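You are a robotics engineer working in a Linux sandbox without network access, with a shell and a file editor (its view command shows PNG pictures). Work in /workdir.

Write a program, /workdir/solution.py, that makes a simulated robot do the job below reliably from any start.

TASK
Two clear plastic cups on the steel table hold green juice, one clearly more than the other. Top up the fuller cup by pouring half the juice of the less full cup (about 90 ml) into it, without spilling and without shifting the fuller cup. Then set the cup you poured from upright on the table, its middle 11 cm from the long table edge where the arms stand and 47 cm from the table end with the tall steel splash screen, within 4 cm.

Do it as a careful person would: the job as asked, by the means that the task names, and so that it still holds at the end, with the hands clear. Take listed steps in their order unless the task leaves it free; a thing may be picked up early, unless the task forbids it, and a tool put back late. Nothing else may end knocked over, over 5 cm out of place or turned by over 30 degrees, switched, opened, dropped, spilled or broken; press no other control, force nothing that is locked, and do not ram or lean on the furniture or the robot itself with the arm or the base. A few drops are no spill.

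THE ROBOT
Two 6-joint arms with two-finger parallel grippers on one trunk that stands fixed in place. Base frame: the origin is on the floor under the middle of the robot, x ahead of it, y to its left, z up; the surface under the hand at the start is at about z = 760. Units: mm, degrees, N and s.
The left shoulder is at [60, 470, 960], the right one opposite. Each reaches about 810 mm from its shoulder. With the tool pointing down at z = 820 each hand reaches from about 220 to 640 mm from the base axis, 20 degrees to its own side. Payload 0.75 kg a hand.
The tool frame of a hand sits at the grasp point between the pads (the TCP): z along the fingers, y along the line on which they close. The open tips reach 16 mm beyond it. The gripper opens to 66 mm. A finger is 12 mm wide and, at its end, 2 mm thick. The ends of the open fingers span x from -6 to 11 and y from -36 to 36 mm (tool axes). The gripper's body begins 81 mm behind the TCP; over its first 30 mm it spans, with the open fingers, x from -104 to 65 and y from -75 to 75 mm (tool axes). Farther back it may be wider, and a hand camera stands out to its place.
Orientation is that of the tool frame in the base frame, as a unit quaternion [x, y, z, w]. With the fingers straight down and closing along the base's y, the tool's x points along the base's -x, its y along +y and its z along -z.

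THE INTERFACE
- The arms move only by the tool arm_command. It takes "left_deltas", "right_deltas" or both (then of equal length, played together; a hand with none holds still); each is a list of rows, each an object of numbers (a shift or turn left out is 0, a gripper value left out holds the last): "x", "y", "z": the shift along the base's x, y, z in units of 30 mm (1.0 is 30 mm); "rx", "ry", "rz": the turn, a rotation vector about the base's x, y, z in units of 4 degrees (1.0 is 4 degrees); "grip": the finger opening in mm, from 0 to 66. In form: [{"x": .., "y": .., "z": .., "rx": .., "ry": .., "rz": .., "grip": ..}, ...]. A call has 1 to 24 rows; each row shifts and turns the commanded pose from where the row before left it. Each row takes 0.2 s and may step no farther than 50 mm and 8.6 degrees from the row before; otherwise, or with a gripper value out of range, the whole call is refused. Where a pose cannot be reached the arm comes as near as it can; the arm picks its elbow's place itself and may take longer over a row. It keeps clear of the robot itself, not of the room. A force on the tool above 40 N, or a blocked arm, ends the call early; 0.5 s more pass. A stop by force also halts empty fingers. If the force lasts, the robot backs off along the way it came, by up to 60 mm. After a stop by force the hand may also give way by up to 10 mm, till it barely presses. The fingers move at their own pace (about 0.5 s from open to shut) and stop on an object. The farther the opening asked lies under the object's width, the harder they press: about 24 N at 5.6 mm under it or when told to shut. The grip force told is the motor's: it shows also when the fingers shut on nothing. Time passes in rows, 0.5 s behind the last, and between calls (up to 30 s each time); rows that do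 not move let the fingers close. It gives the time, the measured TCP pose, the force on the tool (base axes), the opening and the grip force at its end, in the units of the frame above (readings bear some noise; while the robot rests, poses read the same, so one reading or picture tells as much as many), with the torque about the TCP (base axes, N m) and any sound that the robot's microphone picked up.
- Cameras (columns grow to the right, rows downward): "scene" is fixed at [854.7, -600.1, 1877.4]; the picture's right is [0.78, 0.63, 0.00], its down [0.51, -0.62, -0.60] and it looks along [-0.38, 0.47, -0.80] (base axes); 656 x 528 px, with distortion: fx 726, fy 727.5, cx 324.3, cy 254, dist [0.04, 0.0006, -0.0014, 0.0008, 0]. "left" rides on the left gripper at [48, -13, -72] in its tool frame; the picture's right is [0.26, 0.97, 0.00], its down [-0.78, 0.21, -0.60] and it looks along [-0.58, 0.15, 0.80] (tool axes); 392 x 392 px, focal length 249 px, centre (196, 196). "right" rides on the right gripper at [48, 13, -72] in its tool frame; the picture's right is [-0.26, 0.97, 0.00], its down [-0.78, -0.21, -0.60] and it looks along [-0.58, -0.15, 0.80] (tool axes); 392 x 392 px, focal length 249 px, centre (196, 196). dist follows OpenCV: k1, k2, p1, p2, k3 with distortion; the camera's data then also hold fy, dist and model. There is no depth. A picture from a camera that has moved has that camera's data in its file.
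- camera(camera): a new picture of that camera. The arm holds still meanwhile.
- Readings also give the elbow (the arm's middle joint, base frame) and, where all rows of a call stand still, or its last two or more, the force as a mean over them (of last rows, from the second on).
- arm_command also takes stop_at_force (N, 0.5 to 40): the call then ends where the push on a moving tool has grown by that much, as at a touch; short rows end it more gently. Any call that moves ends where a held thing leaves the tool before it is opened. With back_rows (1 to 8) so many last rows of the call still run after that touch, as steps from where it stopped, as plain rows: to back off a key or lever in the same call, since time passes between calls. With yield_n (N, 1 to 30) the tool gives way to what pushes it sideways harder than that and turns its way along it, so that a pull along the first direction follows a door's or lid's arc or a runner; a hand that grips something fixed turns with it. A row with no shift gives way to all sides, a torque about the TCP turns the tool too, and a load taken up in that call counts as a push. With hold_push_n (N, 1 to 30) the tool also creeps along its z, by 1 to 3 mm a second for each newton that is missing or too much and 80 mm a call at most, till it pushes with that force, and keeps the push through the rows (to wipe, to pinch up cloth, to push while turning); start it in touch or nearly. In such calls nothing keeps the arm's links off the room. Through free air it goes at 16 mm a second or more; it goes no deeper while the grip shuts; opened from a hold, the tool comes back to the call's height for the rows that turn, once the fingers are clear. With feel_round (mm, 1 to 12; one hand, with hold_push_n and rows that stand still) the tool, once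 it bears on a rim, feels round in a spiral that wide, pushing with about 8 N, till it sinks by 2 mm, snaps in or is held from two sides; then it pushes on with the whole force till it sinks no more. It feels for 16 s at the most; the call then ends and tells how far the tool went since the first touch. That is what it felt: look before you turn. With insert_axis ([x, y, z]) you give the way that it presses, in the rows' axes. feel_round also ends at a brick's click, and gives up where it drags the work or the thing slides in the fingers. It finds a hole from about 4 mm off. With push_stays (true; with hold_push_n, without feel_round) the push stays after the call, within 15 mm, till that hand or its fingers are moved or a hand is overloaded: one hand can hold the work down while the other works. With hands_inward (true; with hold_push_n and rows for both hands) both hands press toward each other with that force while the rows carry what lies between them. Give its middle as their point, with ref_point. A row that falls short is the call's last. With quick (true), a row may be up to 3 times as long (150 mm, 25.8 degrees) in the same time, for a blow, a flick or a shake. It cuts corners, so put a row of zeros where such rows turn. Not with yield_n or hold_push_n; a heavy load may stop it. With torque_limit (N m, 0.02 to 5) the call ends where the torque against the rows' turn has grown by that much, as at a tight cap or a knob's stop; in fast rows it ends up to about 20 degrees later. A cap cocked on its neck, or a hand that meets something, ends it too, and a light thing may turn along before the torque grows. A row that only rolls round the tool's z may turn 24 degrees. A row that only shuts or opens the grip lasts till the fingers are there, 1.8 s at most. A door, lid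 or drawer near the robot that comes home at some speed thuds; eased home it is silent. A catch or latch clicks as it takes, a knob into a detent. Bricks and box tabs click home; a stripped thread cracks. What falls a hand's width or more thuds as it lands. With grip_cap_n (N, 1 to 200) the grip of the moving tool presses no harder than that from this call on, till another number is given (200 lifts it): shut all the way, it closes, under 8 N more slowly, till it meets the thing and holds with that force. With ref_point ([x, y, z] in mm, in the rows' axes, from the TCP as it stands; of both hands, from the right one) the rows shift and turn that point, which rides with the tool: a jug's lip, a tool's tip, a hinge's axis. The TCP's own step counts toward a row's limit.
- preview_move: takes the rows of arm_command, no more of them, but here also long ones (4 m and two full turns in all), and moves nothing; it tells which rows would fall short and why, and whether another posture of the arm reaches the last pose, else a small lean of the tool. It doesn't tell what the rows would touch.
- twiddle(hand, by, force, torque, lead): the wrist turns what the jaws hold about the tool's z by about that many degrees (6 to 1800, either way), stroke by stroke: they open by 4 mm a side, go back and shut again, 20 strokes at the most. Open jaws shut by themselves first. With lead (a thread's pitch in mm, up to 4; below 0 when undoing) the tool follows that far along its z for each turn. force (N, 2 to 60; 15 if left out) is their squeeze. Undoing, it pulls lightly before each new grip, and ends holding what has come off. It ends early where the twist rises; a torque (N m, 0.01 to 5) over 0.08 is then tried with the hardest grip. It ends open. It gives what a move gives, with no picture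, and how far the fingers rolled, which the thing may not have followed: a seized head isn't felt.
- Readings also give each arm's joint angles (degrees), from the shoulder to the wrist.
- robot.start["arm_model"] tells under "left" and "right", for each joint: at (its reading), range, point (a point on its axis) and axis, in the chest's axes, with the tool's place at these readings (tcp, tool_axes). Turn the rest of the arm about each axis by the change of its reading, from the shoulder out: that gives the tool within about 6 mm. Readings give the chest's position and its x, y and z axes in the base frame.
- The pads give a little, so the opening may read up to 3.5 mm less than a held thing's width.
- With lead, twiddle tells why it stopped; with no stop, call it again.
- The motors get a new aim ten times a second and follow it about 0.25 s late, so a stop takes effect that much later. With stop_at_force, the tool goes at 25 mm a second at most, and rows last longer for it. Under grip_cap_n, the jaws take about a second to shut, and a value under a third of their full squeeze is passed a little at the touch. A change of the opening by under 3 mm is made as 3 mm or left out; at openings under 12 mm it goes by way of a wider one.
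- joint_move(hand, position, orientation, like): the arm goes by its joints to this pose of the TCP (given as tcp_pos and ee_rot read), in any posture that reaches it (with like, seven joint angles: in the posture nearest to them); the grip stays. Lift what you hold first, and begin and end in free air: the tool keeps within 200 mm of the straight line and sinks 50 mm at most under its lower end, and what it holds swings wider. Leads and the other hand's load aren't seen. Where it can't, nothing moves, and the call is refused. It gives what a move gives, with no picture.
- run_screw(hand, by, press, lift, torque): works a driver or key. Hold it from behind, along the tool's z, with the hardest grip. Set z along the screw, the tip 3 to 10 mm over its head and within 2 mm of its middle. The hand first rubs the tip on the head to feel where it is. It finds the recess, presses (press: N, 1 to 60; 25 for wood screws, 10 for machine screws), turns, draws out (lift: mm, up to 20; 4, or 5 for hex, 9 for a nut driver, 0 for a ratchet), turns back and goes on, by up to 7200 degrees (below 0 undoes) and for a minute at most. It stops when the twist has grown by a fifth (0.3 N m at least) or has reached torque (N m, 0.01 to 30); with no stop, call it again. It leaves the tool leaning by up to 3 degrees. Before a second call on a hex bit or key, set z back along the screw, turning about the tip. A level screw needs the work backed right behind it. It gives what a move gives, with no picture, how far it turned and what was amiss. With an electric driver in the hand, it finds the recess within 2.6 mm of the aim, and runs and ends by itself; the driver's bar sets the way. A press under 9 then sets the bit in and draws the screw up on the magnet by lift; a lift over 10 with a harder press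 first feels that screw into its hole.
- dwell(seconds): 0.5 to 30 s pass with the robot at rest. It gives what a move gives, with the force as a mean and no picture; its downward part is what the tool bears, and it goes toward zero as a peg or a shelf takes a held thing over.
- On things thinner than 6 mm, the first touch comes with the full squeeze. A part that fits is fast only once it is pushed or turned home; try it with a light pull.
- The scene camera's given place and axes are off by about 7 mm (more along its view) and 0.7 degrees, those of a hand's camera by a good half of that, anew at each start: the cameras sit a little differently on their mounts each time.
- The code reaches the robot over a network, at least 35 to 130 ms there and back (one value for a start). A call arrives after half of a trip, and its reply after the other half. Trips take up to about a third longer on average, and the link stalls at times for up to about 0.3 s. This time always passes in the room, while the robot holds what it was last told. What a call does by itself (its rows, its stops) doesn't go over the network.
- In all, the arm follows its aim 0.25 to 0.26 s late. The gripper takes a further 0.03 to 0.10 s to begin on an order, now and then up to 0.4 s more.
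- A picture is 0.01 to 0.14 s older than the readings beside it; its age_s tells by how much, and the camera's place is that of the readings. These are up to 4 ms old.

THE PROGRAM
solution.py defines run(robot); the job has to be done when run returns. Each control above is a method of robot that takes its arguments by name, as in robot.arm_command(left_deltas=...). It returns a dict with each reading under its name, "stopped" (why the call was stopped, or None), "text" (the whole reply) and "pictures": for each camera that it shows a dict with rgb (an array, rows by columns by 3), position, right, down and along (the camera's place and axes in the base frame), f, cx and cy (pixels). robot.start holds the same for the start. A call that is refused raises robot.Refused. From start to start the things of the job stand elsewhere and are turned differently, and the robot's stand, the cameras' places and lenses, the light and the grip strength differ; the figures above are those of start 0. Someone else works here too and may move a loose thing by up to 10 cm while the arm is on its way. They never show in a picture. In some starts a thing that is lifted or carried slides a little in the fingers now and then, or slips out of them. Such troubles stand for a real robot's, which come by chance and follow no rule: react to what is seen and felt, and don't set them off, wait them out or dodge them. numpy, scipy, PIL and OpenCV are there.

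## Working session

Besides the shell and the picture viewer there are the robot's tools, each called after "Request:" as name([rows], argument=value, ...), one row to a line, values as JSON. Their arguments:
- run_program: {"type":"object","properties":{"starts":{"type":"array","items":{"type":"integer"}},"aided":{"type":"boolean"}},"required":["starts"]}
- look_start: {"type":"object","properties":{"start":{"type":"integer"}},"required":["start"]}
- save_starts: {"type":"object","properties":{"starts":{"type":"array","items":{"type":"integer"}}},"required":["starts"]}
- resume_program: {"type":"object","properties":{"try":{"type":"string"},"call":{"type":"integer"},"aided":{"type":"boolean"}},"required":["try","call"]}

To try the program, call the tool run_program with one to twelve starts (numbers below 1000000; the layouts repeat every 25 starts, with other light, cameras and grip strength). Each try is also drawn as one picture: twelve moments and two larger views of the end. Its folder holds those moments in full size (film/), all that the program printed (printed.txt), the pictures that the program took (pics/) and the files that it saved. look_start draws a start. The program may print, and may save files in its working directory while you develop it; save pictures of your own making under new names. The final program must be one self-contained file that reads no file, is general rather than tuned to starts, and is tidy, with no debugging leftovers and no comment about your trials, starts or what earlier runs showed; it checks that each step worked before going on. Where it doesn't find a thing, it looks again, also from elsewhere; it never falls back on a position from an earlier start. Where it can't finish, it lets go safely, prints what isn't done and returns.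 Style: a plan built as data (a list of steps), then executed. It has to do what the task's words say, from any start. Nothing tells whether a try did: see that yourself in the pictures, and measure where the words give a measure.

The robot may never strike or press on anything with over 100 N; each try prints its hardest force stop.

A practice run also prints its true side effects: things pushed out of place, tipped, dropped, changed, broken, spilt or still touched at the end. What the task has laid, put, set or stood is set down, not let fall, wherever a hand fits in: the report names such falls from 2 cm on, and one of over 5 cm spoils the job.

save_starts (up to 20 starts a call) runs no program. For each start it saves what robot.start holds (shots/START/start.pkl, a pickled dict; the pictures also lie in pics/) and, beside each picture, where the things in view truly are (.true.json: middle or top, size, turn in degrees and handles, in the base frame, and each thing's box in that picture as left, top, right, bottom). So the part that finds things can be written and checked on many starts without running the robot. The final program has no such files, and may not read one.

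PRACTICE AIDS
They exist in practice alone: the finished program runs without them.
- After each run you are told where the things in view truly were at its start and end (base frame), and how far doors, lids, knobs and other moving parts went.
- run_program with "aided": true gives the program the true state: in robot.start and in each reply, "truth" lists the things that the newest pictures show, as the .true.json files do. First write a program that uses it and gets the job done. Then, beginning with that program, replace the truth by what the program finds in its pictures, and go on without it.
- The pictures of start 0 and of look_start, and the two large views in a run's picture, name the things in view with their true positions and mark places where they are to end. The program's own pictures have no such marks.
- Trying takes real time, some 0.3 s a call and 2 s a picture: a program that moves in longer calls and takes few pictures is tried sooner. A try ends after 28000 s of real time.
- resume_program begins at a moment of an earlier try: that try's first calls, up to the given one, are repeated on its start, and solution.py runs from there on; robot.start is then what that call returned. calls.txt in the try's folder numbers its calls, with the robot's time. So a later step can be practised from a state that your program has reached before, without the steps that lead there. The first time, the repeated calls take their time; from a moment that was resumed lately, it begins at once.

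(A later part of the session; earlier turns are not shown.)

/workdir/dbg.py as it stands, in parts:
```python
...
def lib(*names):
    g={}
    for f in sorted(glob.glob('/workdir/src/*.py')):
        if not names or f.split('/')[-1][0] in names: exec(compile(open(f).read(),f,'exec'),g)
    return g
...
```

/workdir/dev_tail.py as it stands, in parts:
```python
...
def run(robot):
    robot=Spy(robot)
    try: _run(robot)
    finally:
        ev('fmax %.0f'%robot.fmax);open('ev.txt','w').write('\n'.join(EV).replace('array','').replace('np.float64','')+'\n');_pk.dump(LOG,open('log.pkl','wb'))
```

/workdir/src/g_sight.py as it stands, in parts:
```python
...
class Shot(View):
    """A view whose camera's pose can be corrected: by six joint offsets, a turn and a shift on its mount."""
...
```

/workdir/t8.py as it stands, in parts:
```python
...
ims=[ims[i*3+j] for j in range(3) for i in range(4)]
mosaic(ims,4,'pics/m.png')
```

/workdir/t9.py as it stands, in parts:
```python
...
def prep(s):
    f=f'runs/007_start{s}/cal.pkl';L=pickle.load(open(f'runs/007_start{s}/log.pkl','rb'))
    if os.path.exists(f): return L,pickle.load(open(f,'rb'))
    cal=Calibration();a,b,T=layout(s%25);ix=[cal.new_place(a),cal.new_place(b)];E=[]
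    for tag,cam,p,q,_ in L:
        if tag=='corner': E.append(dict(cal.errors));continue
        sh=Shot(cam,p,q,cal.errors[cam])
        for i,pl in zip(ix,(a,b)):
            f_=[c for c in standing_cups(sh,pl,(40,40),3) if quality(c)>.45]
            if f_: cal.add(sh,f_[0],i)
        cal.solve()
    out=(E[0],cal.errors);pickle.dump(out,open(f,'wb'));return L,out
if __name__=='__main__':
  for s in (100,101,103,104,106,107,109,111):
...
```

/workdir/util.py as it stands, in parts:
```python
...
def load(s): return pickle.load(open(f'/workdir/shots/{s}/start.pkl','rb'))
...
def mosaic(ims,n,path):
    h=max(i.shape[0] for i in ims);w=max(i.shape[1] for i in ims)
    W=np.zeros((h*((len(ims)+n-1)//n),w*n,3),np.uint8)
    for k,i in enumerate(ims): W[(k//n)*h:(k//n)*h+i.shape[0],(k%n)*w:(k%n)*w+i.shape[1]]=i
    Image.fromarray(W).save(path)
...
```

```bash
                    return sighting
        return None

    def note(self, known, sighting):
        """Take in a sighting from a new posture. Gives how far it lies from where the cup was thought to be."""
        if apart(sighting.place, known.place) < 20 and not known.lost:
            sighting.label = known.seen.label
        self.calibration.sightings.append(sighting)
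        self.calibrate()
        moved = apart(sighting.place, known.place)
        known.seen, known.place, known.lost = sighting, sighting.place, False
        return moved

    def locate(self, known, levels, sides):
        """Look for a cup from one place after another."""
        for side in sides:
            if self.hold is None:
                self.park(other_side(side))
            around = [self.standing_scene(known.place + shift, 0.25) for shift in grid((-55, 55), (-55, 55))]
            self.watch(side, [self.standing_scene(known.place)] + around * known.lost)
            sighting = self.spot(self.shot(side), known, levels)
            if sighting is not None:
                self.note(known, sighting)
                return
            self.poor_eyes.append(self.eye(side))
        raise Failed(f"the {known.name} was not found standing on the table")
E
cat > src/j_pour.py <<'E'


GOAL = np.array([110.0, -470.0])  # from the table's corner by the screen
GOAL_TOLERANCE = 40.0
ML_PER_DEGREE = 10.0


class Job(Cell):
    """The steps of the job. Each one checks its result, and raises Failed where that is not right."""

    def __init__(self, robot):
        super().__init__(robot)
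        self.pinch = self.grasp_heading = self.way = None
        self.near_cup = None
        self.tilt, self.poured = 0.0, 0.0
        self.started_pour = self.topped_up = self.in_place = False

    @property
    def source(self):
        return self.cups[0]

    @property
    def receiver(self):
        return self.cups[1]

    @property
    def observer(self):
        return other_side(self.pinch.side)

    @property
    def volume(self):
        """What the less full cup held at first."""
        return juice_volume(self.source.level)

    @property
    def source_levels(self):
        level = level_for(max(self.volume - self.poured, 5))
        return level - (25 if self.started_pour and not self.topped_up else 9), level + 9

    @property
    def receiver_levels(self):
        most = level_for(juice_volume(self.receiver.level) + self.volume) if self.started_pour else self.receiver.level
        return self.receiver.level - 6, most + 6

    @property
    def goal(self):
        """The place asked for, shifted within its tolerance if the fuller cup stands too near."""
        goal = self.corner + GOAL
        away = goal - self.receiver.place
        return goal + unit(away) * np.clip(125 - np.linalg.norm(away), 0, 0.6 * GOAL_TOLERANCE)

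    def confirm_table(self):
        self.find_table(30.0)

    def reach(self):
        """Choose a grasp, bring that hand over the less full cup, and see that the cup is still there."""
        if self.source.lost:
            first = SIDES[0] if self.pinch is None else self.pinch.side
            self.locate(self.source, self.source_levels, (first, other_side(first)) * 2)
        plan = plan_grasp(self.source.place, self.goal, self.receiver.place, self.blocks,
                          plan_rest if self.topped_up else plan_pour)
        if plan is None:
            self.source.lost = True
            raise Failed("no grasp leaves room for the job")
        self.pinch, self.grasp_heading = plan
        side, pose = self.pinch.side, standing(self.source.place, self.grasp_heading)
        over = self.pinch.joints(*pose, STAND_OFF)
        self.park(self.observer, join_balls(arm_balls(side, over), self.pinch.balls(*pose)))
        self.go(side, [over], within=4)
        shot = self.shot(side)
        sighting = self.spot(shot, self.source, self.source_levels)
        if sighting is None:
            self.source.lost = True
            raise Failed("the less full cup is not where it was")
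        if self.note(self.source, sighting) > 10:
            raise Failed("the less full cup stands elsewhere than thought")

    def grasp(self):
        """Pinch the cup's rim, with a last look before the fingers go astride it."""
        side, axes = self.pinch.side, rot("z", self.grasp_heading)
        arm, foot = self.arms[side], self.source.seen.middle - 90 * UP
        self.near_cup, self.in_place = side, False
        arm.grip(46)
        tcp, tool = self.pinch.tool(foot, axes)
        arm.follow(arm.straight(tcp - 45 * tool[:, 2], tool), (12, 3), within=2)
        guess = Cup(foot, UP, level_for(max(self.volume - self.poured, 5)))
        shot = self.shot(side)
        cup = max((fit_cup(shot, guess, None, (6, 1.5, 5), reaches) for reaches in ((5, 4, 3, 2, 2), (14, 9, 6, 4, 3, 2, 2))),
                  key=lambda cup: cup.support[RIM])
        if cup.support[RIM] < 0.35 or np.linalg.norm(cup.mouth - guess.mouth) > 12:
            raise Failed("the cup's rim is not under the fingers")
        arm.follow(arm.straight(*self.pinch.tool(cup.mouth - CUP_H * UP, axes)), (12, 3), within=2)
        arm.grip(0)
        if not 1.5 < arm["finger_gap"] < 14:
            raise Failed("the fingers did not close on the rim")
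        self.hold = self.pinch

    def move_cup(self, feet, axes, pace, within=None, rest=0):
        self.arms[self.hold.side].follow(self.hold.joints(feet, axes), pace, within, rest)
        if not self.holding():
            raise Failed("the cup has slipped out of the fingers")

    def holding(self):
        return self.hold is not None and self.arms[self.hold.side]["finger_gap"] > 1.0

    def held_at(self):
        """Place and heading of the held cup."""
        foot, axes = self.held
        return foot[:2], np.degrees(np.arctan2(axes[1, 0], axes[0, 0]))

    def raise_to(self, height, within=4):
        place, heading = self.held_at()
        feet = between(self.held[0], [*place, TABLE_Z + height], 6)
        self.move_cup(feet[1:], rot("z", np.full(5, heading)), (10, 3), within)

    def lift(self):
        self.raise_to(HEIGHTS[0])

    def take_to(self, place, way):
        if abs(self.held[0][2] - TABLE_Z - way.height) > 12:
            self.raise_to(way.height)
        self.move_cup(*carrying(*self.held_at(), place, way.heading, way.height), (14, 4), within=4)

    def swept(self, place, way):
        """Balls of the arm and the cup on a carry, rise and descent included."""
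        feet, axes = carrying(*self.held_at(), place, way.heading, way.height)
        ends = [self.hold.balls(*standing(place, way.heading, height)) for height in (0, way.height / 2)]
        return join_balls(self.hold.balls(feet, axes), *ends)

    def held_scene(self, foot, axes, weight):
        centres, radii = self.hold.balls(foot, axes)
        arm = centres[FINGER_BALLS:-len(CUP_BALLS)], radii[FINGER_BALLS:-len(CUP_BALLS)] - 6
        return cup_marks(foot, axes[:, 2]), weight, join_balls(arm, cup_balls(self.receiver.place))

    def receiver_scene(self, foot, axes, weight):
        centres, radii = self.hold.balls(foot, axes)
        return cup_marks([*self.receiver.place, TABLE_Z], UP), weight, (centres, radii - 6)

    def see_held(self, shot, slack=0.0):
        """Find the held cup in a shot and take in how it sits in the hand, unless it is within slack as thought."""
        foot, axes = self.held
        tilt = angle_between(axes[:, 2], UP)
        level = level_for(max(self.volume - self.poured, 5), tilt)
        cups = search_cups(shot, Cup(foot, axes[:, 2]), grid(*[np.arange(-12, 13, 3.0)] * 3), [level], 3, UP)
        if not cups or quality(cups[0]) < 0.6:
            pivot = self.arms[self.hold.side].pose[0]
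            for swing in (-24, -16, -8, 8, 16, 24):
                turn = turned(swing * axes[:, 0])
                cups += search_cups(shot, Cup(pivot + turn @ (foot - pivot), turn @ axes[:, 2]),
                                    grid(*[np.arange(-16, 17, 4.0)] * 3), [level], 2, UP, (12.0, 7.0, 30.0))
        cups = [cup for cup in cups if quality(cup) > 0.45 and cup.support[RIM] > 0.3
                and np.linalg.norm(cup.mouth - foot - CUP_H * axes[:, 2]) < 35]
        cup = max(cups, key=quality, default=None)
        if cup is not None and (np.linalg.norm(cup.mouth - foot - CUP_H * axes[:, 2]) > slack
                                or angle_between(cup.axis, axes[:, 2]) > slack / 2):
            tcp, tool = self.arms[self.hold.side].pose
            axes = aligning(axes[:, 2], cup.axis) @ axes
            self.hold = Hold(self.hold.side, (tcp - cup.foot) @ axes, axes.T @ tool)
        return cup

    def see_receiver(self, new_posture=False):
        """Check that the fuller cup is in its place and read its level. Gives the shot."""
        for spans in ((14,), (20, 125)):
            shot = self.shot(self.observer)
            sighting = self.spot(shot, self.receiver, self.receiver_levels, spans)
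            if sighting is not None:
                break
        else:
            self.receiver.lost = True
            self.poor_eyes.append(self.eye(self.observer))
            raise Failed("the fuller cup is not seen where it was")
        if new_posture or apart(sighting.place, self.receiver.place) > 10:
            if self.note(self.receiver, sighting) > 14 or not new_posture:
                raise Failed("the fuller cup stands elsewhere than thought")
        if self.started_pour:
            self.poured = juice_volume(sighting.level) - juice_volume(self.receiver.level)
        else:
            self.receiver.levels.append(sighting.level)
        return shot

    def carry(self):
        """Have the free hand watch the fuller cup, and bring the held cup beside it."""
        if self.receiver.lost:
            self.locate(self.receiver, self.receiver_levels, [self.observer] * 3)
        self.way = way = plan_pour(self.hold, *self.held_at(), self.goal, self.receiver.place, self.blocks)
        if way.room < LEAST_ROOM:
            self.put_back()
            raise Failed("this grasp leaves no room to pour")
        poses = pouring(self.receiver.place, way.heading, np.array([0, 25, 50, 72, 80.0]), way.height)
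        scenes = [self.held_scene(poses[0][k], poses[1][k], weight) for k, weight in ((0, 0.5), (2, 1), (3, 1))]
        scenes += [self.receiver_scene(poses[0][k], poses[1][k], weight) for k, weight in ((0, 1), (2, 1), (3, 2))]
        self.watch(self.observer, scenes, join_balls(self.hold.balls(*poses), self.swept(poses[0][0], way)))
        self.see_held(self.see_receiver(new_posture=True))
        self.take_to(pouring(self.receiver.place, way.heading, 0.0)[0], way)

    def tip(self, tilt, pace, rest=0):
        """Turn the held cup to a tilt, with its lip over the fuller cup."""
        tilts = np.linspace(self.tilt, tilt, 12)
        self.tilt = max(self.tilt, tilt)
        self.move_cup(*pouring(self.pour_place, self.way.heading, tilts, self.way.height), (10, pace), 4, rest)
        self.tilt = tilt

    def pour(self):
        """Tilt by small steps, watching the level in the fuller cup, till half the juice is over."""
        self.pour_place = self.receiver.place
        for tilt in (0.0, 25.0, 45.0):
            self.tip(tilt, 3.0)
            cup = self.see_held(self.see_receiver(), slack=1.5)
            if cup is not None and tilt == 0 and not self.started_pour:
                self.source.levels.append(cup.level)
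        if cup is None:
            self.poor_eyes.append(self.eye(self.observer))
            raise Failed("the held cup is not seen well enough to pour")
        self.started_pour = True
        tilt, limit = brim_tilt(self.volume - max(self.poured, 0)) - 3, brim_tilt(self.volume / 2) + 4.5
        for _ in range(24):
            before = self.poured
            self.tip(min(tilt, limit), 0.8, rest=3)
            shot = self.see_receiver()
            flow, missing = self.poured - before, self.volume / 2 - self.poured
            if missing < 1.5 + 0.15 * flow or (tilt > limit + 2 and flow < 1):
                break
            self.see_held(shot, slack=6.0)
            tilt += np.clip((missing - 1.2 * flow) / ML_PER_DEGREE, 0.4 * (flow < 2.5), 2.0)
        self.right_cup()

    def right_cup(self):
        """Turn the cup back, letting the last drops fall into the other."""
        if self.tilt > 48:
            self.tip(48.0, 2.0, rest=4)
        self.tip(0.0, 3.0)

    def check_pour(self):
        """Measure what the one cup has gained and the other has lost."""
        cup = self.see_held(self.see_receiver(), slack=1.5)
        lost = self.poured if cup is None else self.volume - juice_volume(cup.level)
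        if abs(lost - self.poured) > 20:
            print(f"the less full cup seems to have lost {lost:.0f} ml, the fuller one to have gained {self.poured:.0f}")
        if max(self.poured, lost - 10) < self.volume / 2 - 8:
            raise Failed(f"only {self.poured:.0f} ml have gone over")
        self.topped_up = True

    def bring(self):
        """Have the free hand watch the goal, and bring the held cup over it."""
        if self.receiver.lost:
            self.locate(self.receiver, self.receiver_levels, [self.observer] * 3)
        goal = self.goal
        self.way = way = plan_rest(self.hold, *self.held_at(), goal, self.receiver.place, self.blocks)
        if way.room < LEAST_ROOM:
            self.put_back()
            raise Failed("this grasp leaves no room to set the cup down")
        pose = standing(goal, way.heading, 15)
        leaving = arm_balls(self.hold.side, self.hold.joints(*pose, STAND_OFF))
        self.watch(self.observer, [self.held_scene(*pose, 1), self.receiver_scene(*pose, 0.5)],
                   join_balls(self.swept(goal, way), leaving))
        sighting = self.spot(self.shot(self.observer), self.receiver, self.receiver_levels)
        if sighting is not None and self.note(self.receiver, sighting) > 14:
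            raise Failed("the fuller cup stands elsewhere than thought")
        self.take_to(goal, way)

    def set_down(self):
        """See how the cup hangs, lower it till the table bears it, and let go."""
        goal = self.goal
        for height in (35.0, 12.0):
            self.move_cup(*standing(goal, [self.way.heading], height), (10, 3), within=3)
            if self.see_held(self.shot(self.observer), slack=1.5) is None and not self.poor_eyes:
                self.poor_eyes.append(self.eye(self.observer))
                raise Failed("the held cup is not seen over its place")
        self.lower(goal, self.way.heading)
        self.let_go()
        self.source.place = goal

    def lower(self, place, heading):
        arm, free = self.arms[self.hold.side], []
        self.move_cup(*standing(place, [heading], 13.0), (8, 2), within=3)
        for height in np.arange(9.0, -25.0, -3.0):
            self.move_cup(*standing(place, [heading], height), (8, 2))
            push, lag = arm["contact_force"][2], self.held[0][2] - TABLE_Z - height
            if height < 1 and (push - np.median(free) > 5 and lag > 1.5 or lag > 7):
                return
            free.append(push)
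        raise Failed("the table was not felt under the cup")

    def let_go(self):
        """Open the fingers and draw them back from the rim."""
        arm = self.arms[self.near_cup]
        if self.hold is not None:
            self.source.place = self.held[0][:2]
        arm.grip(42)
        self.hold, self.tilt, self.source.lost = None, 0.0, True
        tcp, tool = arm.pose
        back = np.clip((TABLE_Z + CUP_H + 50 - tcp[2]) / max(-tool[2, 2], 0.4), 20, STAND_OFF)
        arm.follow(arm.straight(tcp - back * tool[:, 2], tool), (10, 3))
        self.near_cup = None
        arm.grip(66)

    def put_back(self):
        """Stand the held cup on a free place: at the goal, or else near where it was taken."""
        self.park(self.observer)
        places = [self.goal] + list(self.source.place + grid((0, 40, -40), (0, 40, -40)))
        ways = [plan_rest(self.hold, *self.held_at(), place, self.receiver.place, self.blocks) for place in places]
        k = np.argmax([min(way.room, 10) - 100 * (place[0] < self.corner[0] + 45) for way, place in zip(ways, places)])
        self.park(self.observer, self.swept(places[k], ways[k]))
        self.take_to(places[k], ways[k])
        self.lower(places[k], ways[k].heading)
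        self.let_go()

    def check_place(self):
        """See that the cup stands upright at the goal."""
        self.park(self.pinch.side)
        sighting = self.spot(self.shot(self.observer), self.source, self.source_levels)
        if sighting is None:
            self.locate(self.source, self.source_levels, (self.observer, self.pinch.side) * 2)
        else:
            self.note(self.source, sighting)
        miss = apart(self.source.place, self.corner + GOAL)
        if miss > 0.75 * GOAL_TOLERANCE:
            raise Failed(f"the cup stands {miss:.0f} mm from its place")
        self.in_place = True

    def clear(self):
        for side in SIDES:
            self.park(side)

    def recover(self):
        """After a failure: an upright cup in the hand, or an open hand clear of the cup."""
        if self.holding():
            if self.tilt > 0:
                self.right_cup()
        elif self.near_cup is not None:
            self.let_go()

    def wind_up(self):
        """Put the cup down if it is held, and take the hands back."""
        self.recover()
        if self.hold is not None:
            self.put_back()
        self.clear()


class Step(NamedTuple):
    """One step: what it does, what it needs, and the step to go on from when it fails."""

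    name: str
    action: Callable
    again_from: str
    needs_cup: bool = False
    for_pour: bool = False


PLAN = [
    Step("find the table", Job.find_table, "find the table"),
    Step("find the cups", Job.find_cups, "find the cups"),
    Step("confirm the table", Job.confirm_table, "confirm the table"),
    Step("reach", Job.reach, "reach"),
    Step("grasp", Job.grasp, "reach"),
    Step("lift", Job.lift, "lift", needs_cup=True),
    Step("carry", Job.carry, "carry", needs_cup=True, for_pour=True),
    Step("pour", Job.pour, "carry", needs_cup=True, for_pour=True),
    Step("check the pour", Job.check_pour, "carry", needs_cup=True, for_pour=True),
    Step("bring", Job.bring, "bring", needs_cup=True),
    Step("set down", Job.set_down, "bring", needs_cup=True),
    Step("check the place", Job.check_place, "reach"),
    Step("clear the hands", Job.clear, "clear the hands"),
]
TRIES = 5


def run(robot):
    job, names = Job(robot), [step.name for step in PLAN]
    failures, k, troubled = dict.fromkeys(names, 0), 0, False
    while k < len(PLAN) and failures[PLAN[k].name] < TRIES:
        step = PLAN[k]
        try:
            if troubled:
                job.recover()
                troubled = False
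            if step.needs_cup and job.hold is None:
                k = names.index("reach")
                continue
            if not (step.for_pour and job.topped_up):
                step.action(job)
            k += 1
        except (Failed, robot.Refused) as trouble:
            print(f"{step.name}: {trouble}")
            failures[step.name] += 1
            troubled = True
            if failures[step.name] < TRIES:
                k = names.index(step.again_from)
    if k < len(PLAN):
        try:
            job.wind_up()
        except (Failed, robot.Refused) as trouble:
            print(f"winding up: {trouble}")
        print("not done: " + ", ".join(names[k:]))
    if job.started_pour:
        print(f"poured {job.poured:.0f} ml of {job.volume:.0f} ml")
    if job.in_place:
        print(f"the cup stands {apart(job.source.place, job.corner + GOAL):.0f} mm from its place")
E
cat > dev_tail.py <<'E'


import pickle as _pk, time as _tm, traceback as _tb
LOG=[];EV=[];_run=run
np.set_printoptions(precision=1,suppress=True,linewidth=200)
def tcups(r): return [(t['centre'],t.get('tilt')) for t in (r.truth or []) if t['name']=='plastic cup' and t['centre'][0]<720 and t['centre'][1]<330][:2]
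def ev(*a): EV.append(' '.join(str(x) for x in a))
class Spy:
    def __init__(s,r): s._r=r;s.start=r.start;s.Refused=r.Refused;s.truth=r.start.get('truth');s.t=0;s.fmax=0;s.step=''
    def camera(s,camera):
        r=s._r.camera(camera=camera);s.truth=r.get('truth');s.t=r.get('t',s.t);return r
    def arm_command(s,**k):
        r=s._r.arm_command(**k);s.t=r['t'];s.last=r
        s.fmax=max(s.fmax,*(np.linalg.norm(r[h+'_contact_force']) for h in SIDES))
        if 'sound' in r['text'] or r['stopped']: ev('TEXT',s.t,r['stopped'],[l for l in r['text'].split('\n') if 'sound' in l])
        return r
def _wrap(cls,name,after):
    f=getattr(cls,name)
    def g(self,*a,**k):
        r=f(self,*a,**k);after(self,r,*a,**k);return r
    setattr(cls,name,g)
def _shot(j,s,*a,**k):
    LOG.append(dict(step=j.robot.step,cam=s.camera,t=j.robot.t,truth=tcups(j.robot),joints=s.joints,told=s.told,pic=dict(rgb=s.rgb.astype(np.uint8),position=s.origin,right=s.axes[:,0],down=s.axes[:,1],along=s.axes[:,2],f=s.focal[0],fy=s.focal[1],cx=s.centre[0]+.5,cy=s.centre[1]+.5,dist=s.dist),held=j.held if getattr(j,'hold',None) else None))
    ev(' shot',len(LOG)-1,s.camera,'t%.0f'%j.robot.t,tcups(j.robot))
_wrap(Cell,'shot',_shot)
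_wrap(Cell,'scan',lambda j,r,s,*a:ev('  scan',s.camera,[(x.middle,'L%.1f q%.2f'%(x.level,x.quality)) for x in r]))
_sh=Job.see_held
def _see(j,shot,slack=0.):
    f,ax=j.held;c=_sh(j,shot,slack)
    ev('  held',f+62.5*ax[:,2],'tilt %.1f'%angle_between(ax[:,2],UP),c and (c.mouth-f-CUP_H*ax[:,2],'d%.1f L%.1f q%.2f'%(angle_between(c.axis,ax[:,2]),c.level,quality(c))),'gap',j.arms[j.hold.side]['finger_gap'],'poured %.0f'%j.poured);return c
Job.see_held=_see
_wrap(Job,'move_cup',lambda j,r,f,*a,**k:ev('  low %.0f'%(f[0][2]-760),j.held[0],j.arms[j.hold.side]['contact_force']) if j.robot.step=='set down' else None)
_fc=fit_cup
def fit_cup(v,g,up=None,loose=(30.,6.,30.),*a):
    c=_fc(v,g,up,loose,*a)
    if loose[0]==6: ev('  near',c.mouth-g.mouth,c.support*100)
    return c
def _step(st):
    def act(j):
        j.robot.step=st.name;ev('STEP',st.name,'t%.0f'%j.robot.t);t=_tm.process_time()
        try: st.action(j)
        except Failed as e: ev('FAILED',e);raise
        ev(' ok cpu%.1f'%(_tm.process_time()-t),{'find the table':lambda:j.corner_estimates(),'confirm the table':lambda:(j.corner_estimates(),j.corner),'reach':lambda:(j.pinch.side,j.grasp_heading,'pitch %.0f'%angle_between(j.pinch.axes[:,2],-UP)),'grasp':lambda:j.arms[j.pinch.side]['finger_gap'],'carry':lambda:j.way,'bring':lambda:j.way}.get(st.name,lambda:'')())
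    return st._replace(action=act)
PLAN=[_step(s) for s in PLAN]
def run(robot):
    robot=Spy(robot)
    try: _run(robot)
    finally:
        ev('fmax %.0f'%robot.fmax);open('ev.txt','w').write('\n'.join(EV).replace('array','').replace('np.float64','')+'\n');_pk.dump(LOG,open('log.pkl','wb'))
E
cat > t5.py <<'E'
from dbg import *
import time
G=lib();globals().update(G)
for s in range(25):
    A,B,T=layout(s);C=T+[-310,540];bl=np.vstack([STAND,FIXTURES+np.r_[np.repeat(C,2),0,0]]);t=time.time()
    h,y=plan_grasp(A,C+GOAL,B,bl,plan_pour);w=plan_pour(h,A,y,C+GOAL,B,bl);r=plan_rest(h,pouring(B,w.heading,0.)[0],w.heading,C+GOAL,B,bl)
    print(s,h.side,'p%.0f'%angle_between(h.axes[:,2],-UP),y,'room %.0f'%min(w.room,h.standing_room(A,np.array([y]),bl,B)[0]),w.heading,w.height,r.heading,r.height,'%.1fs'%(time.time()-t),end=' | ' if s%2==0 else '\n')
E
python3 t5.py; cat src/*.py dev_tail.py > solution.py
```

```text
0 right p33 -60.0 room 36 -75.0 45.0 -60.0 45.0 0.7s | 1 right p33 -45.0 room 42 -60.0 45.0 -60.0 45.0 0.5s
2 right p33 -30.0 room 40 -45.0 45.0 -45.0 45.0 1.2s | 3 right p33 -60.0 room 41 -60.0 45.0 -60.0 45.0 0.8s
4 right p33 60.0 room 42 -60.0 45.0 -45.0 45.0 0.5s | 5 right p33 60.0 room 37 -60.0 45.0 -45.0 45.0 0.6s
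6 left p42 75.0 room 38 30.0 165.0 75.0 165.0 0.7s | 7 right p33 -15.0 room 15 -45.0 45.0 -45.0 45.0 0.7s
8 right p33 -45.0 room 40 -60.0 45.0 -30.0 45.0 0.8s | 9 right p33 15.0 room 41 -45.0 45.0 -15.0 45.0 1.0s
10 right p33 -45.0 room 30 -60.0 45.0 -45.0 45.0 0.8s | 11 right p33 -30.0 room 42 -45.0 45.0 0.0 45.0 0.6s
12 right p33 45.0 room 36 -60.0 45.0 -45.0 45.0 0.7s | 13 right p33 45.0 room 36 -45.0 45.0 -45.0 45.0 1.1s
14 left p33 -75.0 room 39 -135.0 45.0 -45.0 45.0 1.0s | 15 right p33 -15.0 room 38 -60.0 45.0 -45.0 45.0 0.8s
16 right p42 -60.0 room 21 -60.0 45.0 -60.0 45.0 0.8s | 17 left p33 90.0 room 39 30.0 165.0 0.0 165.0 0.5s
18 right p42 -60.0 room 21 -60.0 45.0 -60.0 45.0 0.9s | 19 right p42 -15.0 room 16 -45.0 45.0 -45.0 45.0 0.6s
20 right p33 30.0 room 39 -45.0 45.0 -15.0 45.0 0.6s | 21 right p42 -75.0 room 39 -60.0 45.0 -60.0 45.0 0.9s
22 left p50 -75.0 room 41 -135.0 165.0 -30.0 165.0 0.8s | 23 right p42 -45.0 room 38 -45.0 165.0 -30.0 45.0 1.0s
24 left p50 -45.0 room 37 -135.0 165.0 -30.0 165.0 0.5s | 
```

Request:
run_program(starts=[200,214], aided=true)

```text
start 200: the program ran to its end; ended at 169 s after 80 calls; force stops 0; side effects: none; picture: runs/008_start200/film.png
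truly, at the start (base frame, mm): plastic cup middle [399.0, 13.0, 823.0], turned 128.0 degrees; plastic cup middle [522.0, -172.0, 823.0], turned -53.0 degrees; steel table top [610.0, -50.0, 760.0], turned -90.0 degrees; right juicer latch middle [539.0, 133.0, 890.0], turned to 0.0 degrees (shut 0.0, open 28.0); juicer lid middle [562.0, 217.0, 947.0], turned -90.0 degrees; pulp lump middle [458.0, 201.0, 795.0], turned 160.0 degrees; pulp lump middle [455.0, 221.0, 792.0], turned 99.0 degrees; pulp box middle [456.0, 217.0, 805.0], turned -90.0 degrees; pulp lump middle [458.0, 229.0, 780.0], turned -89.0 degrees; juicer strainer middle [590.0, 211.0, 889.0], turned -90.0 degrees; left juicer latch middle [539.0, 301.0, 890.0], turned to 0.0 degrees (shut 0.0, open 28.0); juicer middle [584.0, 217.0, 835.0], turned -90.0 degrees; wiping cloth middle [432.0, -348.0, 777.0], its own corners [[451.0, -413.0, 761.0], [510.0, -340.0, 763.0], [424.0, -252.0, 761.0], [384.0, -370.0, 761.0]], 23% lying open
truly, at the end (base frame, mm): plastic cup middle [402.0, 20.0, 823.0], turned 160.0 degrees; plastic cup middle [522.0, -172.0, 823.0], turned -53.0 degrees; steel table top [610.0, -50.0, 760.0], turned -90.0 degrees; juicer lid middle [562.0, 217.0, 947.0], turned -90.0 degrees; yellow power lead middle [495.0, 480.0, 1003.0]; left juicer latch middle [539.0, 301.0, 890.0], turned to 0.0 degrees (shut 0.0, open 28.0); pulp box middle [456.0, 217.0, 805.0], turned -90.0 degrees; right juicer latch middle [539.0, 133.0, 890.0], turned to 0.0 degrees (shut 0.0, open 28.0); wiping cloth middle [432.0, -348.0, 777.0], its own corners [[451.0, -413.0, 761.0], [510.0, -340.0, 763.0], [424.0, -252.0, 761.0], [384.0, -370.0, 761.0]], 23% lying open; juicer strainer middle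 [590.0, 211.0, 889.0], turned -90.0 degrees; juicer middle [584.0, 217.0, 835.0], turned -90.0 degrees
truly, parts that move: right juicer latch turns from 0 (shut) to 28 (open) degrees: 0 at the start, 0 to 0 on the way, 0 at the end; left juicer latch turns from 0 (shut) to 28 (open) degrees: 0 at the start, 0 to 0 on the way, 0 at the end; juicer speed dial turns from 0 (shut) to 90 (open) degrees: 0 at the start, 0 to 0 on the way, 0 at the end; tool drawer slides from 0 (shut) to 340 (open) mm: 0 at the start, 0 to 0 on the way, 0 at the end
bring: the fuller cup stands elsewhere than thought
poured 90 ml of 171 ml
the cup stands 6 mm from its place

start 214: the program ran to its end; ended at 238 s after 114 calls; force stops 0; side effects: none; picture: runs/008_start214/film.png
truly, at the start (base frame, mm): plastic cup middle [382.0, 136.0, 823.0], turned 129.0 degrees; plastic cup middle [448.0, -22.0, 823.0], turned 131.0 degrees; steel table top [610.0, 100.0, 760.0], turned -90.0 degrees; right juicer latch middle [539.0, 283.0, 890.0], turned to 0.0 degrees (shut 0.0, open 28.0); juicer lid middle [562.0, 367.0, 947.0], turned -90.0 degrees; wiping cloth middle [432.0, -198.0, 777.0], its own corners [[451.0, -263.0, 761.0], [510.0, -190.0, 763.0], [424.0, -102.0, 761.0], [384.0, -220.0, 761.0]], 23% lying open; pulp lump middle [458.0, 350.0, 795.0], turned 160.0 degrees; pulp box middle [457.0, 367.0, 805.0], turned -90.0 degrees; pulp lump middle [455.0, 371.0, 792.0], turned 99.0 degrees; juicer strainer middle [590.0, 361.0, 889.0], turned -90.0 degrees; left juicer latch middle [539.0, 451.0, 890.0], turned to 0.0 degrees (shut 0.0, open 28.0)
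truly, at the end (base frame, mm): plastic cup middle [413.0, 172.0, 823.0], turned 58.0 degrees; plastic cup middle [448.0, -22.0, 823.0], turned 131.0 degrees; steel table top [610.0, 100.0, 760.0], turned -90.0 degrees; right juicer latch middle [539.0, 283.0, 890.0], turned to 0.0 degrees (shut 0.0, open 28.0); sealer plate middle [441.0, -512.0, 944.0], slid to -0.0 (shut 0.0, open 26.0); wiping cloth middle [432.0, -198.0, 777.0], its own corners [[451.0, -263.0, 761.0], [510.0, -190.0, 763.0], [424.0, -102.0, 761.0], [384.0, -220.0, 761.0]], 23% lying open; cup sealer middle [452.0, -508.0, 970.0], turned -90.0 degrees; juicer lid middle [562.0, 367.0, 947.0], turned -90.0 degrees; pulp box middle [457.0, 367.0, 805.0], turned -90.0 degrees; left juicer latch middle [539.0, 451.0, 890.0], turned to 0.0 degrees (shut 0.0, open 28.0); sealer drawer middle [416.0, -512.0, 822.0], slid to 0.0 (shut 0.0, open 125.0); juicer strainer middle [590.0, 361.0, 889.0], turned -90.0 degrees
truly, parts that move: right juicer latch turns from 0 (shut) to 28 (open) degrees: 0 at the start, 0 to 0 on the way, 0 at the end; left juicer latch turns from 0 (shut) to 28 (open) degrees: 0 at the start, 0 to 0 on the way, 0 at the end; juicer speed dial turns from 0 (shut) to 90 (open) degrees: 0 at the start, 0 to 0 on the way, 0 at the end; tool drawer slides from 0 (shut) to 340 (open) mm: 0 at the start, 0 to 0 on the way, 0 at the end; sealer plate slides from 0 (shut) to 26 (open) mm: -0 at the start, -0 to -0 on the way, -0 at the end; sealer drawer slides from 0 (shut) to 125 (open) mm: 0 at the start, 0 to 0 on the way, 0 at the end
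carry: the left arm was stopped: stopped in row 11 (left hand): the held thing left the tool; the commanded pose is now the measured one
carry: the left arm was stopped: stopped in row 9 (left hand): the held thing left the tool; the commanded pose is now the measured one
poured 114 ml of 169 ml
the cup stands 2 mm from its place
```

```bash
cd /workdir; cut -c1-190 runs/008_start214/ev.txt | sed 's/\.0\b//g; s/  */ /g' | awk 'NR>14' | head -150
```

```text
 scan right [(([386.8, 133. , 848.6]), 'L51.9 q0.93'), (([451.2, -24.7, 848.2]), 'L74.3 q0.72')]
 ok cpu9.3 
STEP confirm the table t38
 ok cpu0 ([([302.1, 638.1]), ([308. , 649.4])], ([305. , 643.7]))
STEP reach t38
 shot 7 left t49 [([382, 136, 823], 0), ([448, -22, 823], 0)]
 scan left [(([384.4, 137.2, 851.2]), 'L53 q0.61')]
 ok cpu1.3 ('left', (-75), 'pitch 33')
STEP grasp t49
 shot 8 left t52 [([382, 136, 823], 0), ([448, -22, 823], 0)]
 near [ 0.5 -0.1 -0.5] [70.4 22. 0. 29.3 79.4]
 near [ 0.5 -0.1 -0.4] [70.4 16.5 0. 29.3 77.1]
 ok cpu0.3 5.5
STEP lift t56
 ok cpu0 
STEP carry t59
 shot 9 right t64 [([384, 141, 868], 1), ([448, -22, 823], 0)]
 scan right [(([450.7, -21.1, 850.5]), 'L74 q0.84')]
 held [387.4 134.1 870.6] tilt 0.1 (([-0.6, 4.9, -2.4]), 'd1.1 L51.5 q0.48') gap 5.5 poured 0
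TEXT 67.9 stopped in row 11 (left hand): the held thing left the tool; the commanded pose is now the measured one []
FAILED the left arm was stopped: stopped in row 11 (left hand): the held thing left the tool; the commanded pose is now the measured one
STEP reach t72
 shot 10 left t81 [([455, 161, 823], 0), ([448, -22, 823], 0)]
 scan left []
 scan left [(([455.3, 161.2, 851.3]), 'L51.8 q0.90')]
 shot 11 left t86 [([455, 161, 823], 0), ([448, -22, 823], 0)]
 scan left [(([457. , 160.1, 850.2]), 'L52.6 q0.58')]
 ok cpu3 ('left', (-60), 'pitch 33')
STEP grasp t86
 shot 12 left t90 [([455, 161, 823], 0), ([448, -22, 823], 0)]
 near [ 0.2 0.1 -0.2] [70.4 5.5 0. 36.6 71.4]
 near [ 0.2 0.2 -0.2] [72.2 11. 0. 36.6 71.4]
 ok cpu0.3 5.2
STEP lift t93
 ok cpu0 
STEP carry t96
 shot 13 right t101 [([455, 165, 867], 2), ([448, -22, 823], 0)]
 scan right [(([451.2, -21.6, 850.4]), 'L74 q0.82')]
 held [459.9 158.5 867.6] tilt 0.2 (([-1.9, 5.6, -1. ]), 'd1.5 L51.8 q0.92') gap 5 poured 0
TEXT 104.2 stopped in row 9 (left hand): the held thing left the tool; the commanded pose is now the measured one []
FAILED the left arm was stopped: stopped in row 9 (left hand): the held thing left the tool; the commanded pose is now the measured one
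STEP reach t108
 shot 14 left t116 [([476, 202, 823], 0), ([448, -22, 823], 0)]
 scan left []
 scan left [(([476.9, 201.3, 850.6]), 'L51.6 q0.79')]
 shot 15 left t122 [([476, 202, 823], 0), ([448, -22, 823], 0)]
 scan left [(([477.3, 199.9, 851. ]), 'L52.6 q0.55')]
 ok cpu2.8 ('left', (-15), 'pitch 33')
STEP grasp t122
 shot 16 left t126 [([476, 202, 823], 0), ([448, -22, 823], 0)]
 near [ 0.1 -0.3 -0.1] [68.5 54.9 0. 0. 62.9]
 near [ 0.2 -0.3 -0.2] [72.2 54.9 0. 0. 60. ]
 ok cpu0.3 6
STEP lift t130
 ok cpu0 
STEP carry t132
 shot 17 right t137 [([472, 207, 867], 2), ([448, -22, 823], 0)]
 scan right [(([451.8, -22.3, 850.8]), 'L74.1 q0.80')]
 held [480. 201.7 868.4] tilt 0.4 (([-3.9, 5.9, -2.2]), 'd1.4 L51.5 q0.81') gap 5.8 poured 0
 ok cpu1 Way(merit=(36.15559078420705), room=42, heading=(-135), height=45)
STEP pour t146
 shot 18 right t146 [([538, 75, 867], 2), ([448, -22, 823], 0)]
 scan right [(([451.6, -22.3, 850.7]), 'L74 q0.85')]
 held [544.8 71.5 866.2] tilt 0.4 (([-4.3, 9.4, -1.3]), 'd2.5 L51.1 q0.65') gap 5.5 poured 0
 shot 19 right t151 [([529, 54, 892], 25), ([448, -22, 823], 0)]
 scan right [(([451.5, -22.7, 851. ]), 'L74 q0.84')]
 held [533.3 59.3 892.6] tilt 25.1 (([-3.3, -8.8, 0.1]), 'd1 L53.8 q0.77') gap 5.5 poured 0
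 shot 20 right t154 [([518, 47, 923], 45), ([448, -22, 823], 0)]
 scan right [(([451.9, -22. , 850.5]), 'L73.9 q0.76')]
 held [517.9 41.3 921.8] tilt 44.3 (([2.8, 3.6, 0.4]), 'd0.8 L53.5 q0.78') gap 5.5 poured 0
 shot 21 right t160 [([516, 46, 925], 59), ([448, -22, 823], 0)]
 scan right [(([451.8, -22.1, 850.6]), 'L73.9 q0.80')]
 held [518.2 44.7 924.1] tilt 57.8 (([0.9, 0.9, 0.4]), 'd1.5 L42.2 q0.61') gap 5.5 poured -0
 shot 22 right t164 [([516, 46, 928], 61), ([448, -22, 823], 0)]
 scan right [(([451.7, -22.2, 850.3]), 'L74 q0.85')]
 held [518.2 43.9 927. ] tilt 60.4 (([ 1.4, 1.5, -0.3]), 'd2.8 L36.9 q0.60') gap 5.5 poured 0
 shot 23 right t168 [([517, 45, 931], 63), ([448, -22, 823], 0)]
 scan right [(([451.7, -22.2, 850.3]), 'L75 q0.87')]
 held [518.9 43.6 928.9] tilt 62.1 (([0.7, 0.6, 0.9]), 'd2.4 L34.6 q0.59') gap 5.5 poured 5
 shot 24 right t171 [([515, 47, 927], 65), ([448, -22, 823], 0)]
 scan right [(([451.5, -22.6, 850.5]), 'L78.4 q0.85')]
 held [517.3 45.9 925.8] tilt 64.5 (([1.6, 1.9, 0.6]), 'd2.7 L24.2 q0.58') gap 5.5 poured 20
 shot 25 right t175 [([516, 44, 932], 67), ([448, -22, 823], 0)]
 scan right [(([451.5, -22.8, 850.7]), 'L82 q0.88')]
 held [517. 41.3 930.2] tilt 65.8 (([1.5, 1.2, 0.5]), 'd2.6 L17.5 q0.64') gap 5.5 poured 37
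 shot 26 right t180 [([515, 45, 934], 69), ([448, -22, 823], 0)]
 scan right [(([451.6, -22.9, 850.7]), 'L87.8 q0.88')]
 held [517. 42.4 932.8] tilt 68.5 (([ 1.7, 1.1, -0.3]), 'd4.3 L-3 q0.61') gap 5.2 poured 65
 shot 27 right t183 [([515, 40, 929], 66), ([448, -22, 823], 0)]
 scan right [(([451.5, -22.6, 850.9]), 'L88.7 q0.89')]
 held [517.7 42.4 929.4] tilt 68.2 (([0.4, 1.3, 0.5]), 'd1.7 L5.5 q0.61') gap 5.2 poured 70
 shot 28 right t186 [([514, 40, 934], 67), ([448, -22, 823], 0)]
 scan right [(([451.7, -21.9, 850.4]), 'L88.4 q0.85')]
 held [516.3 41.9 934. ] tilt 69.2 (([0.8, 1.2, 0.9]), 'd0.7 L3.8 q0.65') gap 5.2 poured 69
 shot 29 right t188 [([514, 40, 932], 68), ([448, -22, 823], 0)]
 scan right [(([451.7, -21.9, 850.5]), 'L88.4 q0.87')]
 held [515.7 42.4 932.8] tilt 70.3 (([-0.6, -0. , 1. ]), 'd1.8 L3.5 q0.58') gap 5.2 poured 69
 shot 30 right t192 [([515, 39, 934], 71), ([448, -22, 823], 0)]
 scan right [(([451.4, -22.3, 850.8]), 'L89.9 q0.89')]
 held [516.4 41.2 935.5] tilt 72.9 (([-0.2, 0.5, 0.9]), 'd4.8 L8.1 q0.55') gap 5.2 poured 76
 shot 31 right t197 [([515, 41, 938], 75), ([448, -22, 823], 0)]
 scan right [(([451.6, -21.7, 850.3]), 'L95.9 q0.88')]
 ok cpu12.3 
STEP check the pour t206
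 shot 32 right t206 [([545, 71, 872], 4), ([448, -22, 823], 0)]
 scan right [(([451.6, -22.6, 851. ]), 'L97.3 q0.92')]
 held [546.6 71.3 868.6] tilt 0.7 (([-0.2, 3.1, 1.5]), 'd3.3 L18 q0.74') gap 5 poured 114
 ok cpu0.5 
STEP bring t206
 shot 33 right t209 [([546, 71, 872], 4), ([448, -22, 823], 0)]
 scan right [(([452.5, -22. , 850.4]), 'L97.1 q0.74')]
 ok cpu0.9 Way(merit=(37.70955174053478), room=(39.95235619890698), heading=(-60), height=45)
STEP set down t215
 low 35 [414.7 173.5 795.2] [2.1, -2.1, 6.1]
 shot 34 right t216 [([418, 173, 858], 1), ([448, -22, 823], 0)]
 held [414.7 174. 857.7] tilt 0.4 (([ 7.1, -0.6, -0.7]), 'd0.5 L19.8 q0.90') gap 5 poured 114
 low 12 [415.9 171.9 771.9] [1.9, -1.8, 5.9]
 shot 35 right t218 [([412, 173, 836], 0), ([448, -22, 823], 0)]
 held [415.8 172.1 834.4] tilt 0.1 (([-0.4, -0.3, 0.5]), 'd0.1 L19.6 q0.94') gap 5 poured 114
 low 13 [415.3 172.8 771. ] [8.6, -7.9, -6.7]
 low 9 [415. 173.2 771.2] [8.9, -11.2, -4]
 low 6 [413.4 172.3 766.4] [1.9, -2, 5.3]
 low 3 [415.6 174.2 762.1] [-0.2, -2.1, 4.6]
 low 0 [416.1 175.4 760.7] [-0.5, -1.5, 4.9]
 low -3 [416.3 174.8 758.6] [1.7, 0.6, 7.3]
 low -6 [416.5 172.1 758.3] [-0.7, 0.6, 11.3]
 ok cpu0.6 
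STEP check the place t231
 shot 36 right t234 [([413, 172, 823], 0), ([448, -22, 823], 0)]
 scan right [(([416.4, 171.6, 849.5]), 'L19.5 q0.96')]
 ok cpu0.5 
STEP clear the hands t234
 ok cpu0 
fmax 28
```

```bash
cd /workdir; cat > v.py <<'E'
import sys
from dbg import *
G=lib();globals().update(G)
def shots(run): return pickle.load(open(glob.glob(f'runs/*{run}')[-1]+'/log.pkl' if not run.startswith('runs') else run+'/log.pkl','rb'))
def asshot(l):
    s=Shot(l['cam'],l['pic'],None,np.zeros(12));return s
if __name__=='__main__':
    L=shots(sorted(glob.glob('runs/*_start'+sys.argv[1]))[-1]);ims=[]
    for k in map(int,sys.argv[2:]):
        im=L[k]['pic']['rgb'].copy();im=cv2.resize(im,(392,int(392*im.shape[0]/im.shape[1])));cv2.putText(im,f"{k} {L[k]['step']}",(3,385),0,.5,(255,0,0),1);ims.append(im)
    mosaic(ims,min(4,len(ims)),'pics/m.png')
E
python3 v.py 214 9 10 17 18 19 20 26 30; grep -A7 "STEP bring" runs/008_start200/ev.txt | cut -c1-170 | sed 's/\.0\b//g; s/  */ /g'; grep -B1 -A1 "held" runs/008_start200/ev.txt | grep -v -e '^--' -e scan| cut -c1-150 | sed 's/\.0\b//g; s/  */ /g; s/, (\[522.*//' | grep -v "^ *$" | paste - - | head -22
```

```text
STEP bring t130
 shot 25 left t138 [([461, -51, 864], 5), ([522, -172, 823], 0)]
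 scan left [(([ 536.9, -197.5, 840.7]), 'L90.5 q0.55')]
FAILED the fuller cup stands elsewhere than thought
STEP bring t138
 shot 26 left t140 [([461, -51, 863], 5), ([522, -172, 823], 0)]
 scan left [(([ 533.2, -191.2, 848.6]), 'L91.1 q0.53')]
 ok cpu0.8 Way(merit=(41.09146994078913), room=42, heading=(-30), height=45)
STEP set down t144
 low 35 [399.7 17.4 792.7] [2.2, 5.5, 5]
 shot 27 left t146 [([404, 13, 854], 1), ([522, -172, 823], 0)]
 held [400.2 16.9 855.2] tilt 0.6 (([ 3.5, -4.1, 4.8]), 'd0.6 L27.7 q0.81') gap 3.4 poured 90
 held [398.6 20.5 869.4] tilt 0.7 (([-6.3, 2.7, -1.4]), 'd1.2 L52.3 q0.65') gap 5.2 poured 0	 ok cpu1 Way(merit=(30.181770746019808), room=(30.194244729657854), heading=(-60), height=45)
 held [453. -51.4 867.6] tilt 0.2 (([ 0.5, -0.1, -1. ]), 'd3.1 L52.3 q0.74') gap 4.8 poured 0	 shot 11 left t73 [([469, -73, 893], 25)
 held [462.2 -65.3 893.6] tilt 24.3 (([ 1.1, -2. , -1.1]), 'd1.2 L50.9 q0.74') gap 4.6 poured 0	 shot 12 left t76 [([477, -92, 920], 44)
 held [472.9 -84. 921.8] tilt 44.7 (([ 4.9, -4. , -2. ]), 'd1 L48.2 q0.72') gap 4.6 poured 0	 shot 13 left t82 [([472, -88, 925], 57)
 held [472.6 -83.1 924.5] tilt 57.9 (([32.3, -2.1, -4.5]), 'd1.8 L45.7 q0.61') gap 4.6 poured 0	 shot 14 left t87 [([441, -84, 935], 60)
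 held [473. -83.2 927.5] tilt 60 (([-32.5, 2.9, 6.6]), 'd0.5 L41.9 q0.58') gap 4.6 poured 1	 shot 15 left t92 [([472, -89, 928], 62)
 held [471.3 -84.2 926.9] tilt 62.2 (([-2. , -1.2, -0.6]), 'd1.1 L41.1 q0.68') gap 4.6 poured 0	 shot 16 left t95 [([472, -89, 926], 64)
 held [471.6 -84.6 925.7] tilt 64 (([-0.2, -0.7, -0.6]), 'd0.7 L37.4 q0.68') gap 4.6 poured 10	 shot 17 left t98 [([472, -89, 929], 66)
 held [470.6 -84. 927.9] tilt 66 (([-2.3, -5.3, -5.3]), 'd4.2 L32.7 q0.63') gap 4.6 poured 26	 shot 18 left t103 [([472, -87, 931], 65)
 held [471.2 -85.1 928.5] tilt 68.5 (([-7.6, 11.2, 6. ]), 'd6.5 L32.2 q0.58') gap 4.6 poured 33	 shot 19 left t108 [([489, -95, 934], 70)
 held [476.1 -85.5 933.9] tilt 69.8 (([11.5, -9.1, -3.3]), 'd4.6 L2.1 q0.63') gap 4.4 poured 62	 shot 20 left t112 [([470, -88, 930], 68)
 held [472.1 -85.2 929.9] tilt 70.4 (([-4.5, 3.4, 1.9]), 'd1.9 L7.8 q0.67') gap 4.4 poured 72	 shot 21 left t114 [([470, -88, 930], 68)
 held [472.7 -84.2 929.6] tilt 69.9 (([-4. , 2.2, 2. ]), 'd1.6 L9.2 q0.62') gap 4.4 poured 69	 shot 22 left t117 [([473, -90, 937], 70)
 held [475.6 -86.1 936.6] tilt 72 (([-6.1, 2.4, 1.4]), 'd1.2 L1.1 q0.65') gap 4.4 poured 72	 shot 23 left t121 [([478, -93, 938], 72)
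 held [450.7 -52.8 864.2] tilt 1 (([-0.1, 5.7, -1.5]), 'd4.8 L27.7 q0.72') gap 3.6 poured 90	 ok cpu0.6 
 shot 27 left t146 [([404, 13, 854], 1)	 held [400.2 16.9 855.2] tilt 0.6 (([ 3.5, -4.1, 4.8]), 'd0.6 L27.7 q0.81') gap 3.4 poured 90
 low 12 [401.7 16.1 773.8] [2, 3.5, 5]	 shot 28 left t148 [([402, 16, 831], 1)
 held [401.6 16.1 836.3] tilt 0.1 (([ 0.2, -0.2, 1.3]), 'd0.2 L27.6 q0.80') gap 3.4 poured 90	 low 13 [399.7 16.3 772.3] [2.6, 4, 4.9]
```

View /workdir/pics/m.png

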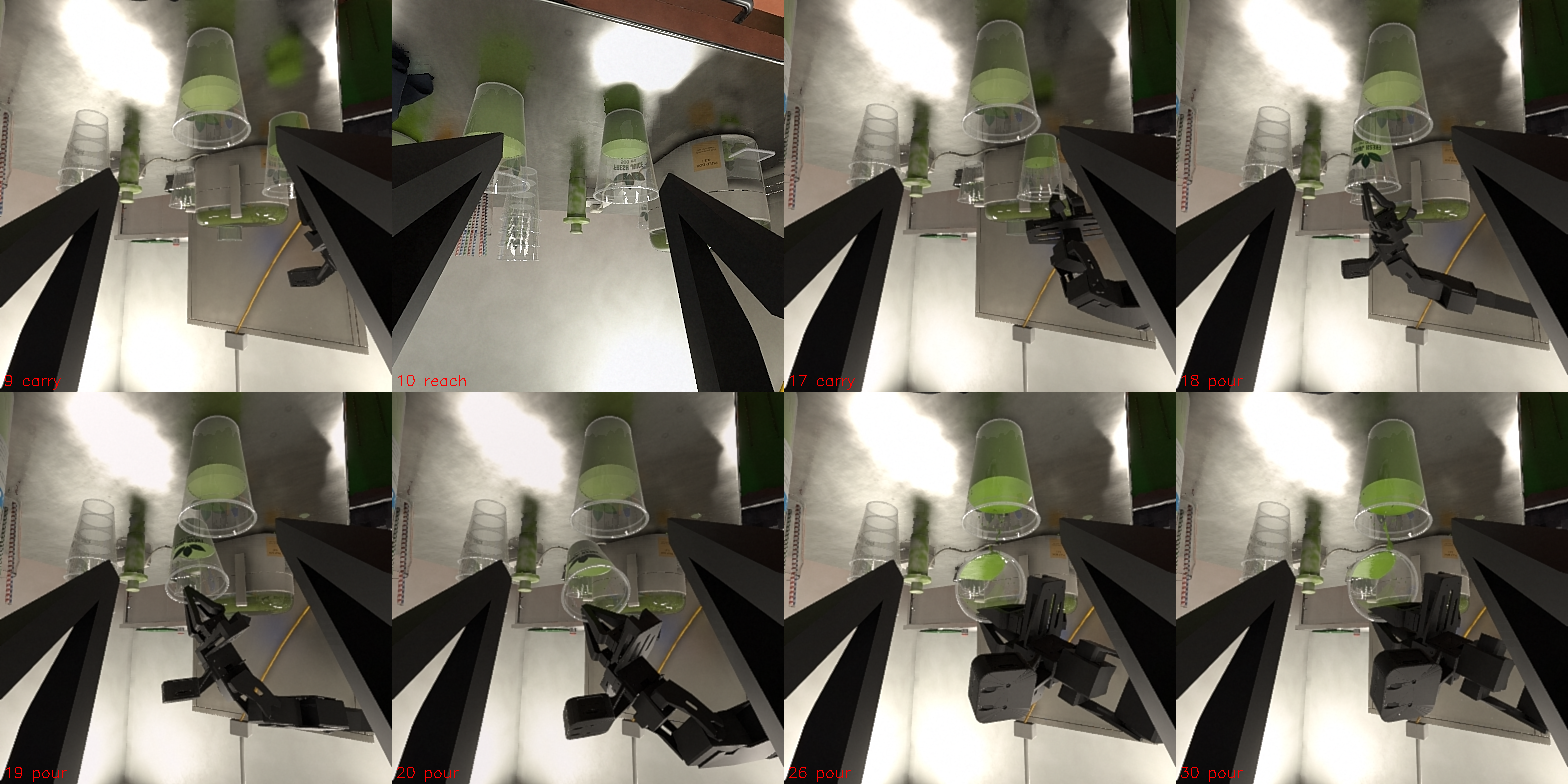

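```bash
cd /workdir; python3 v.py 200 10 13 18 25
```

```text
(no output)
```

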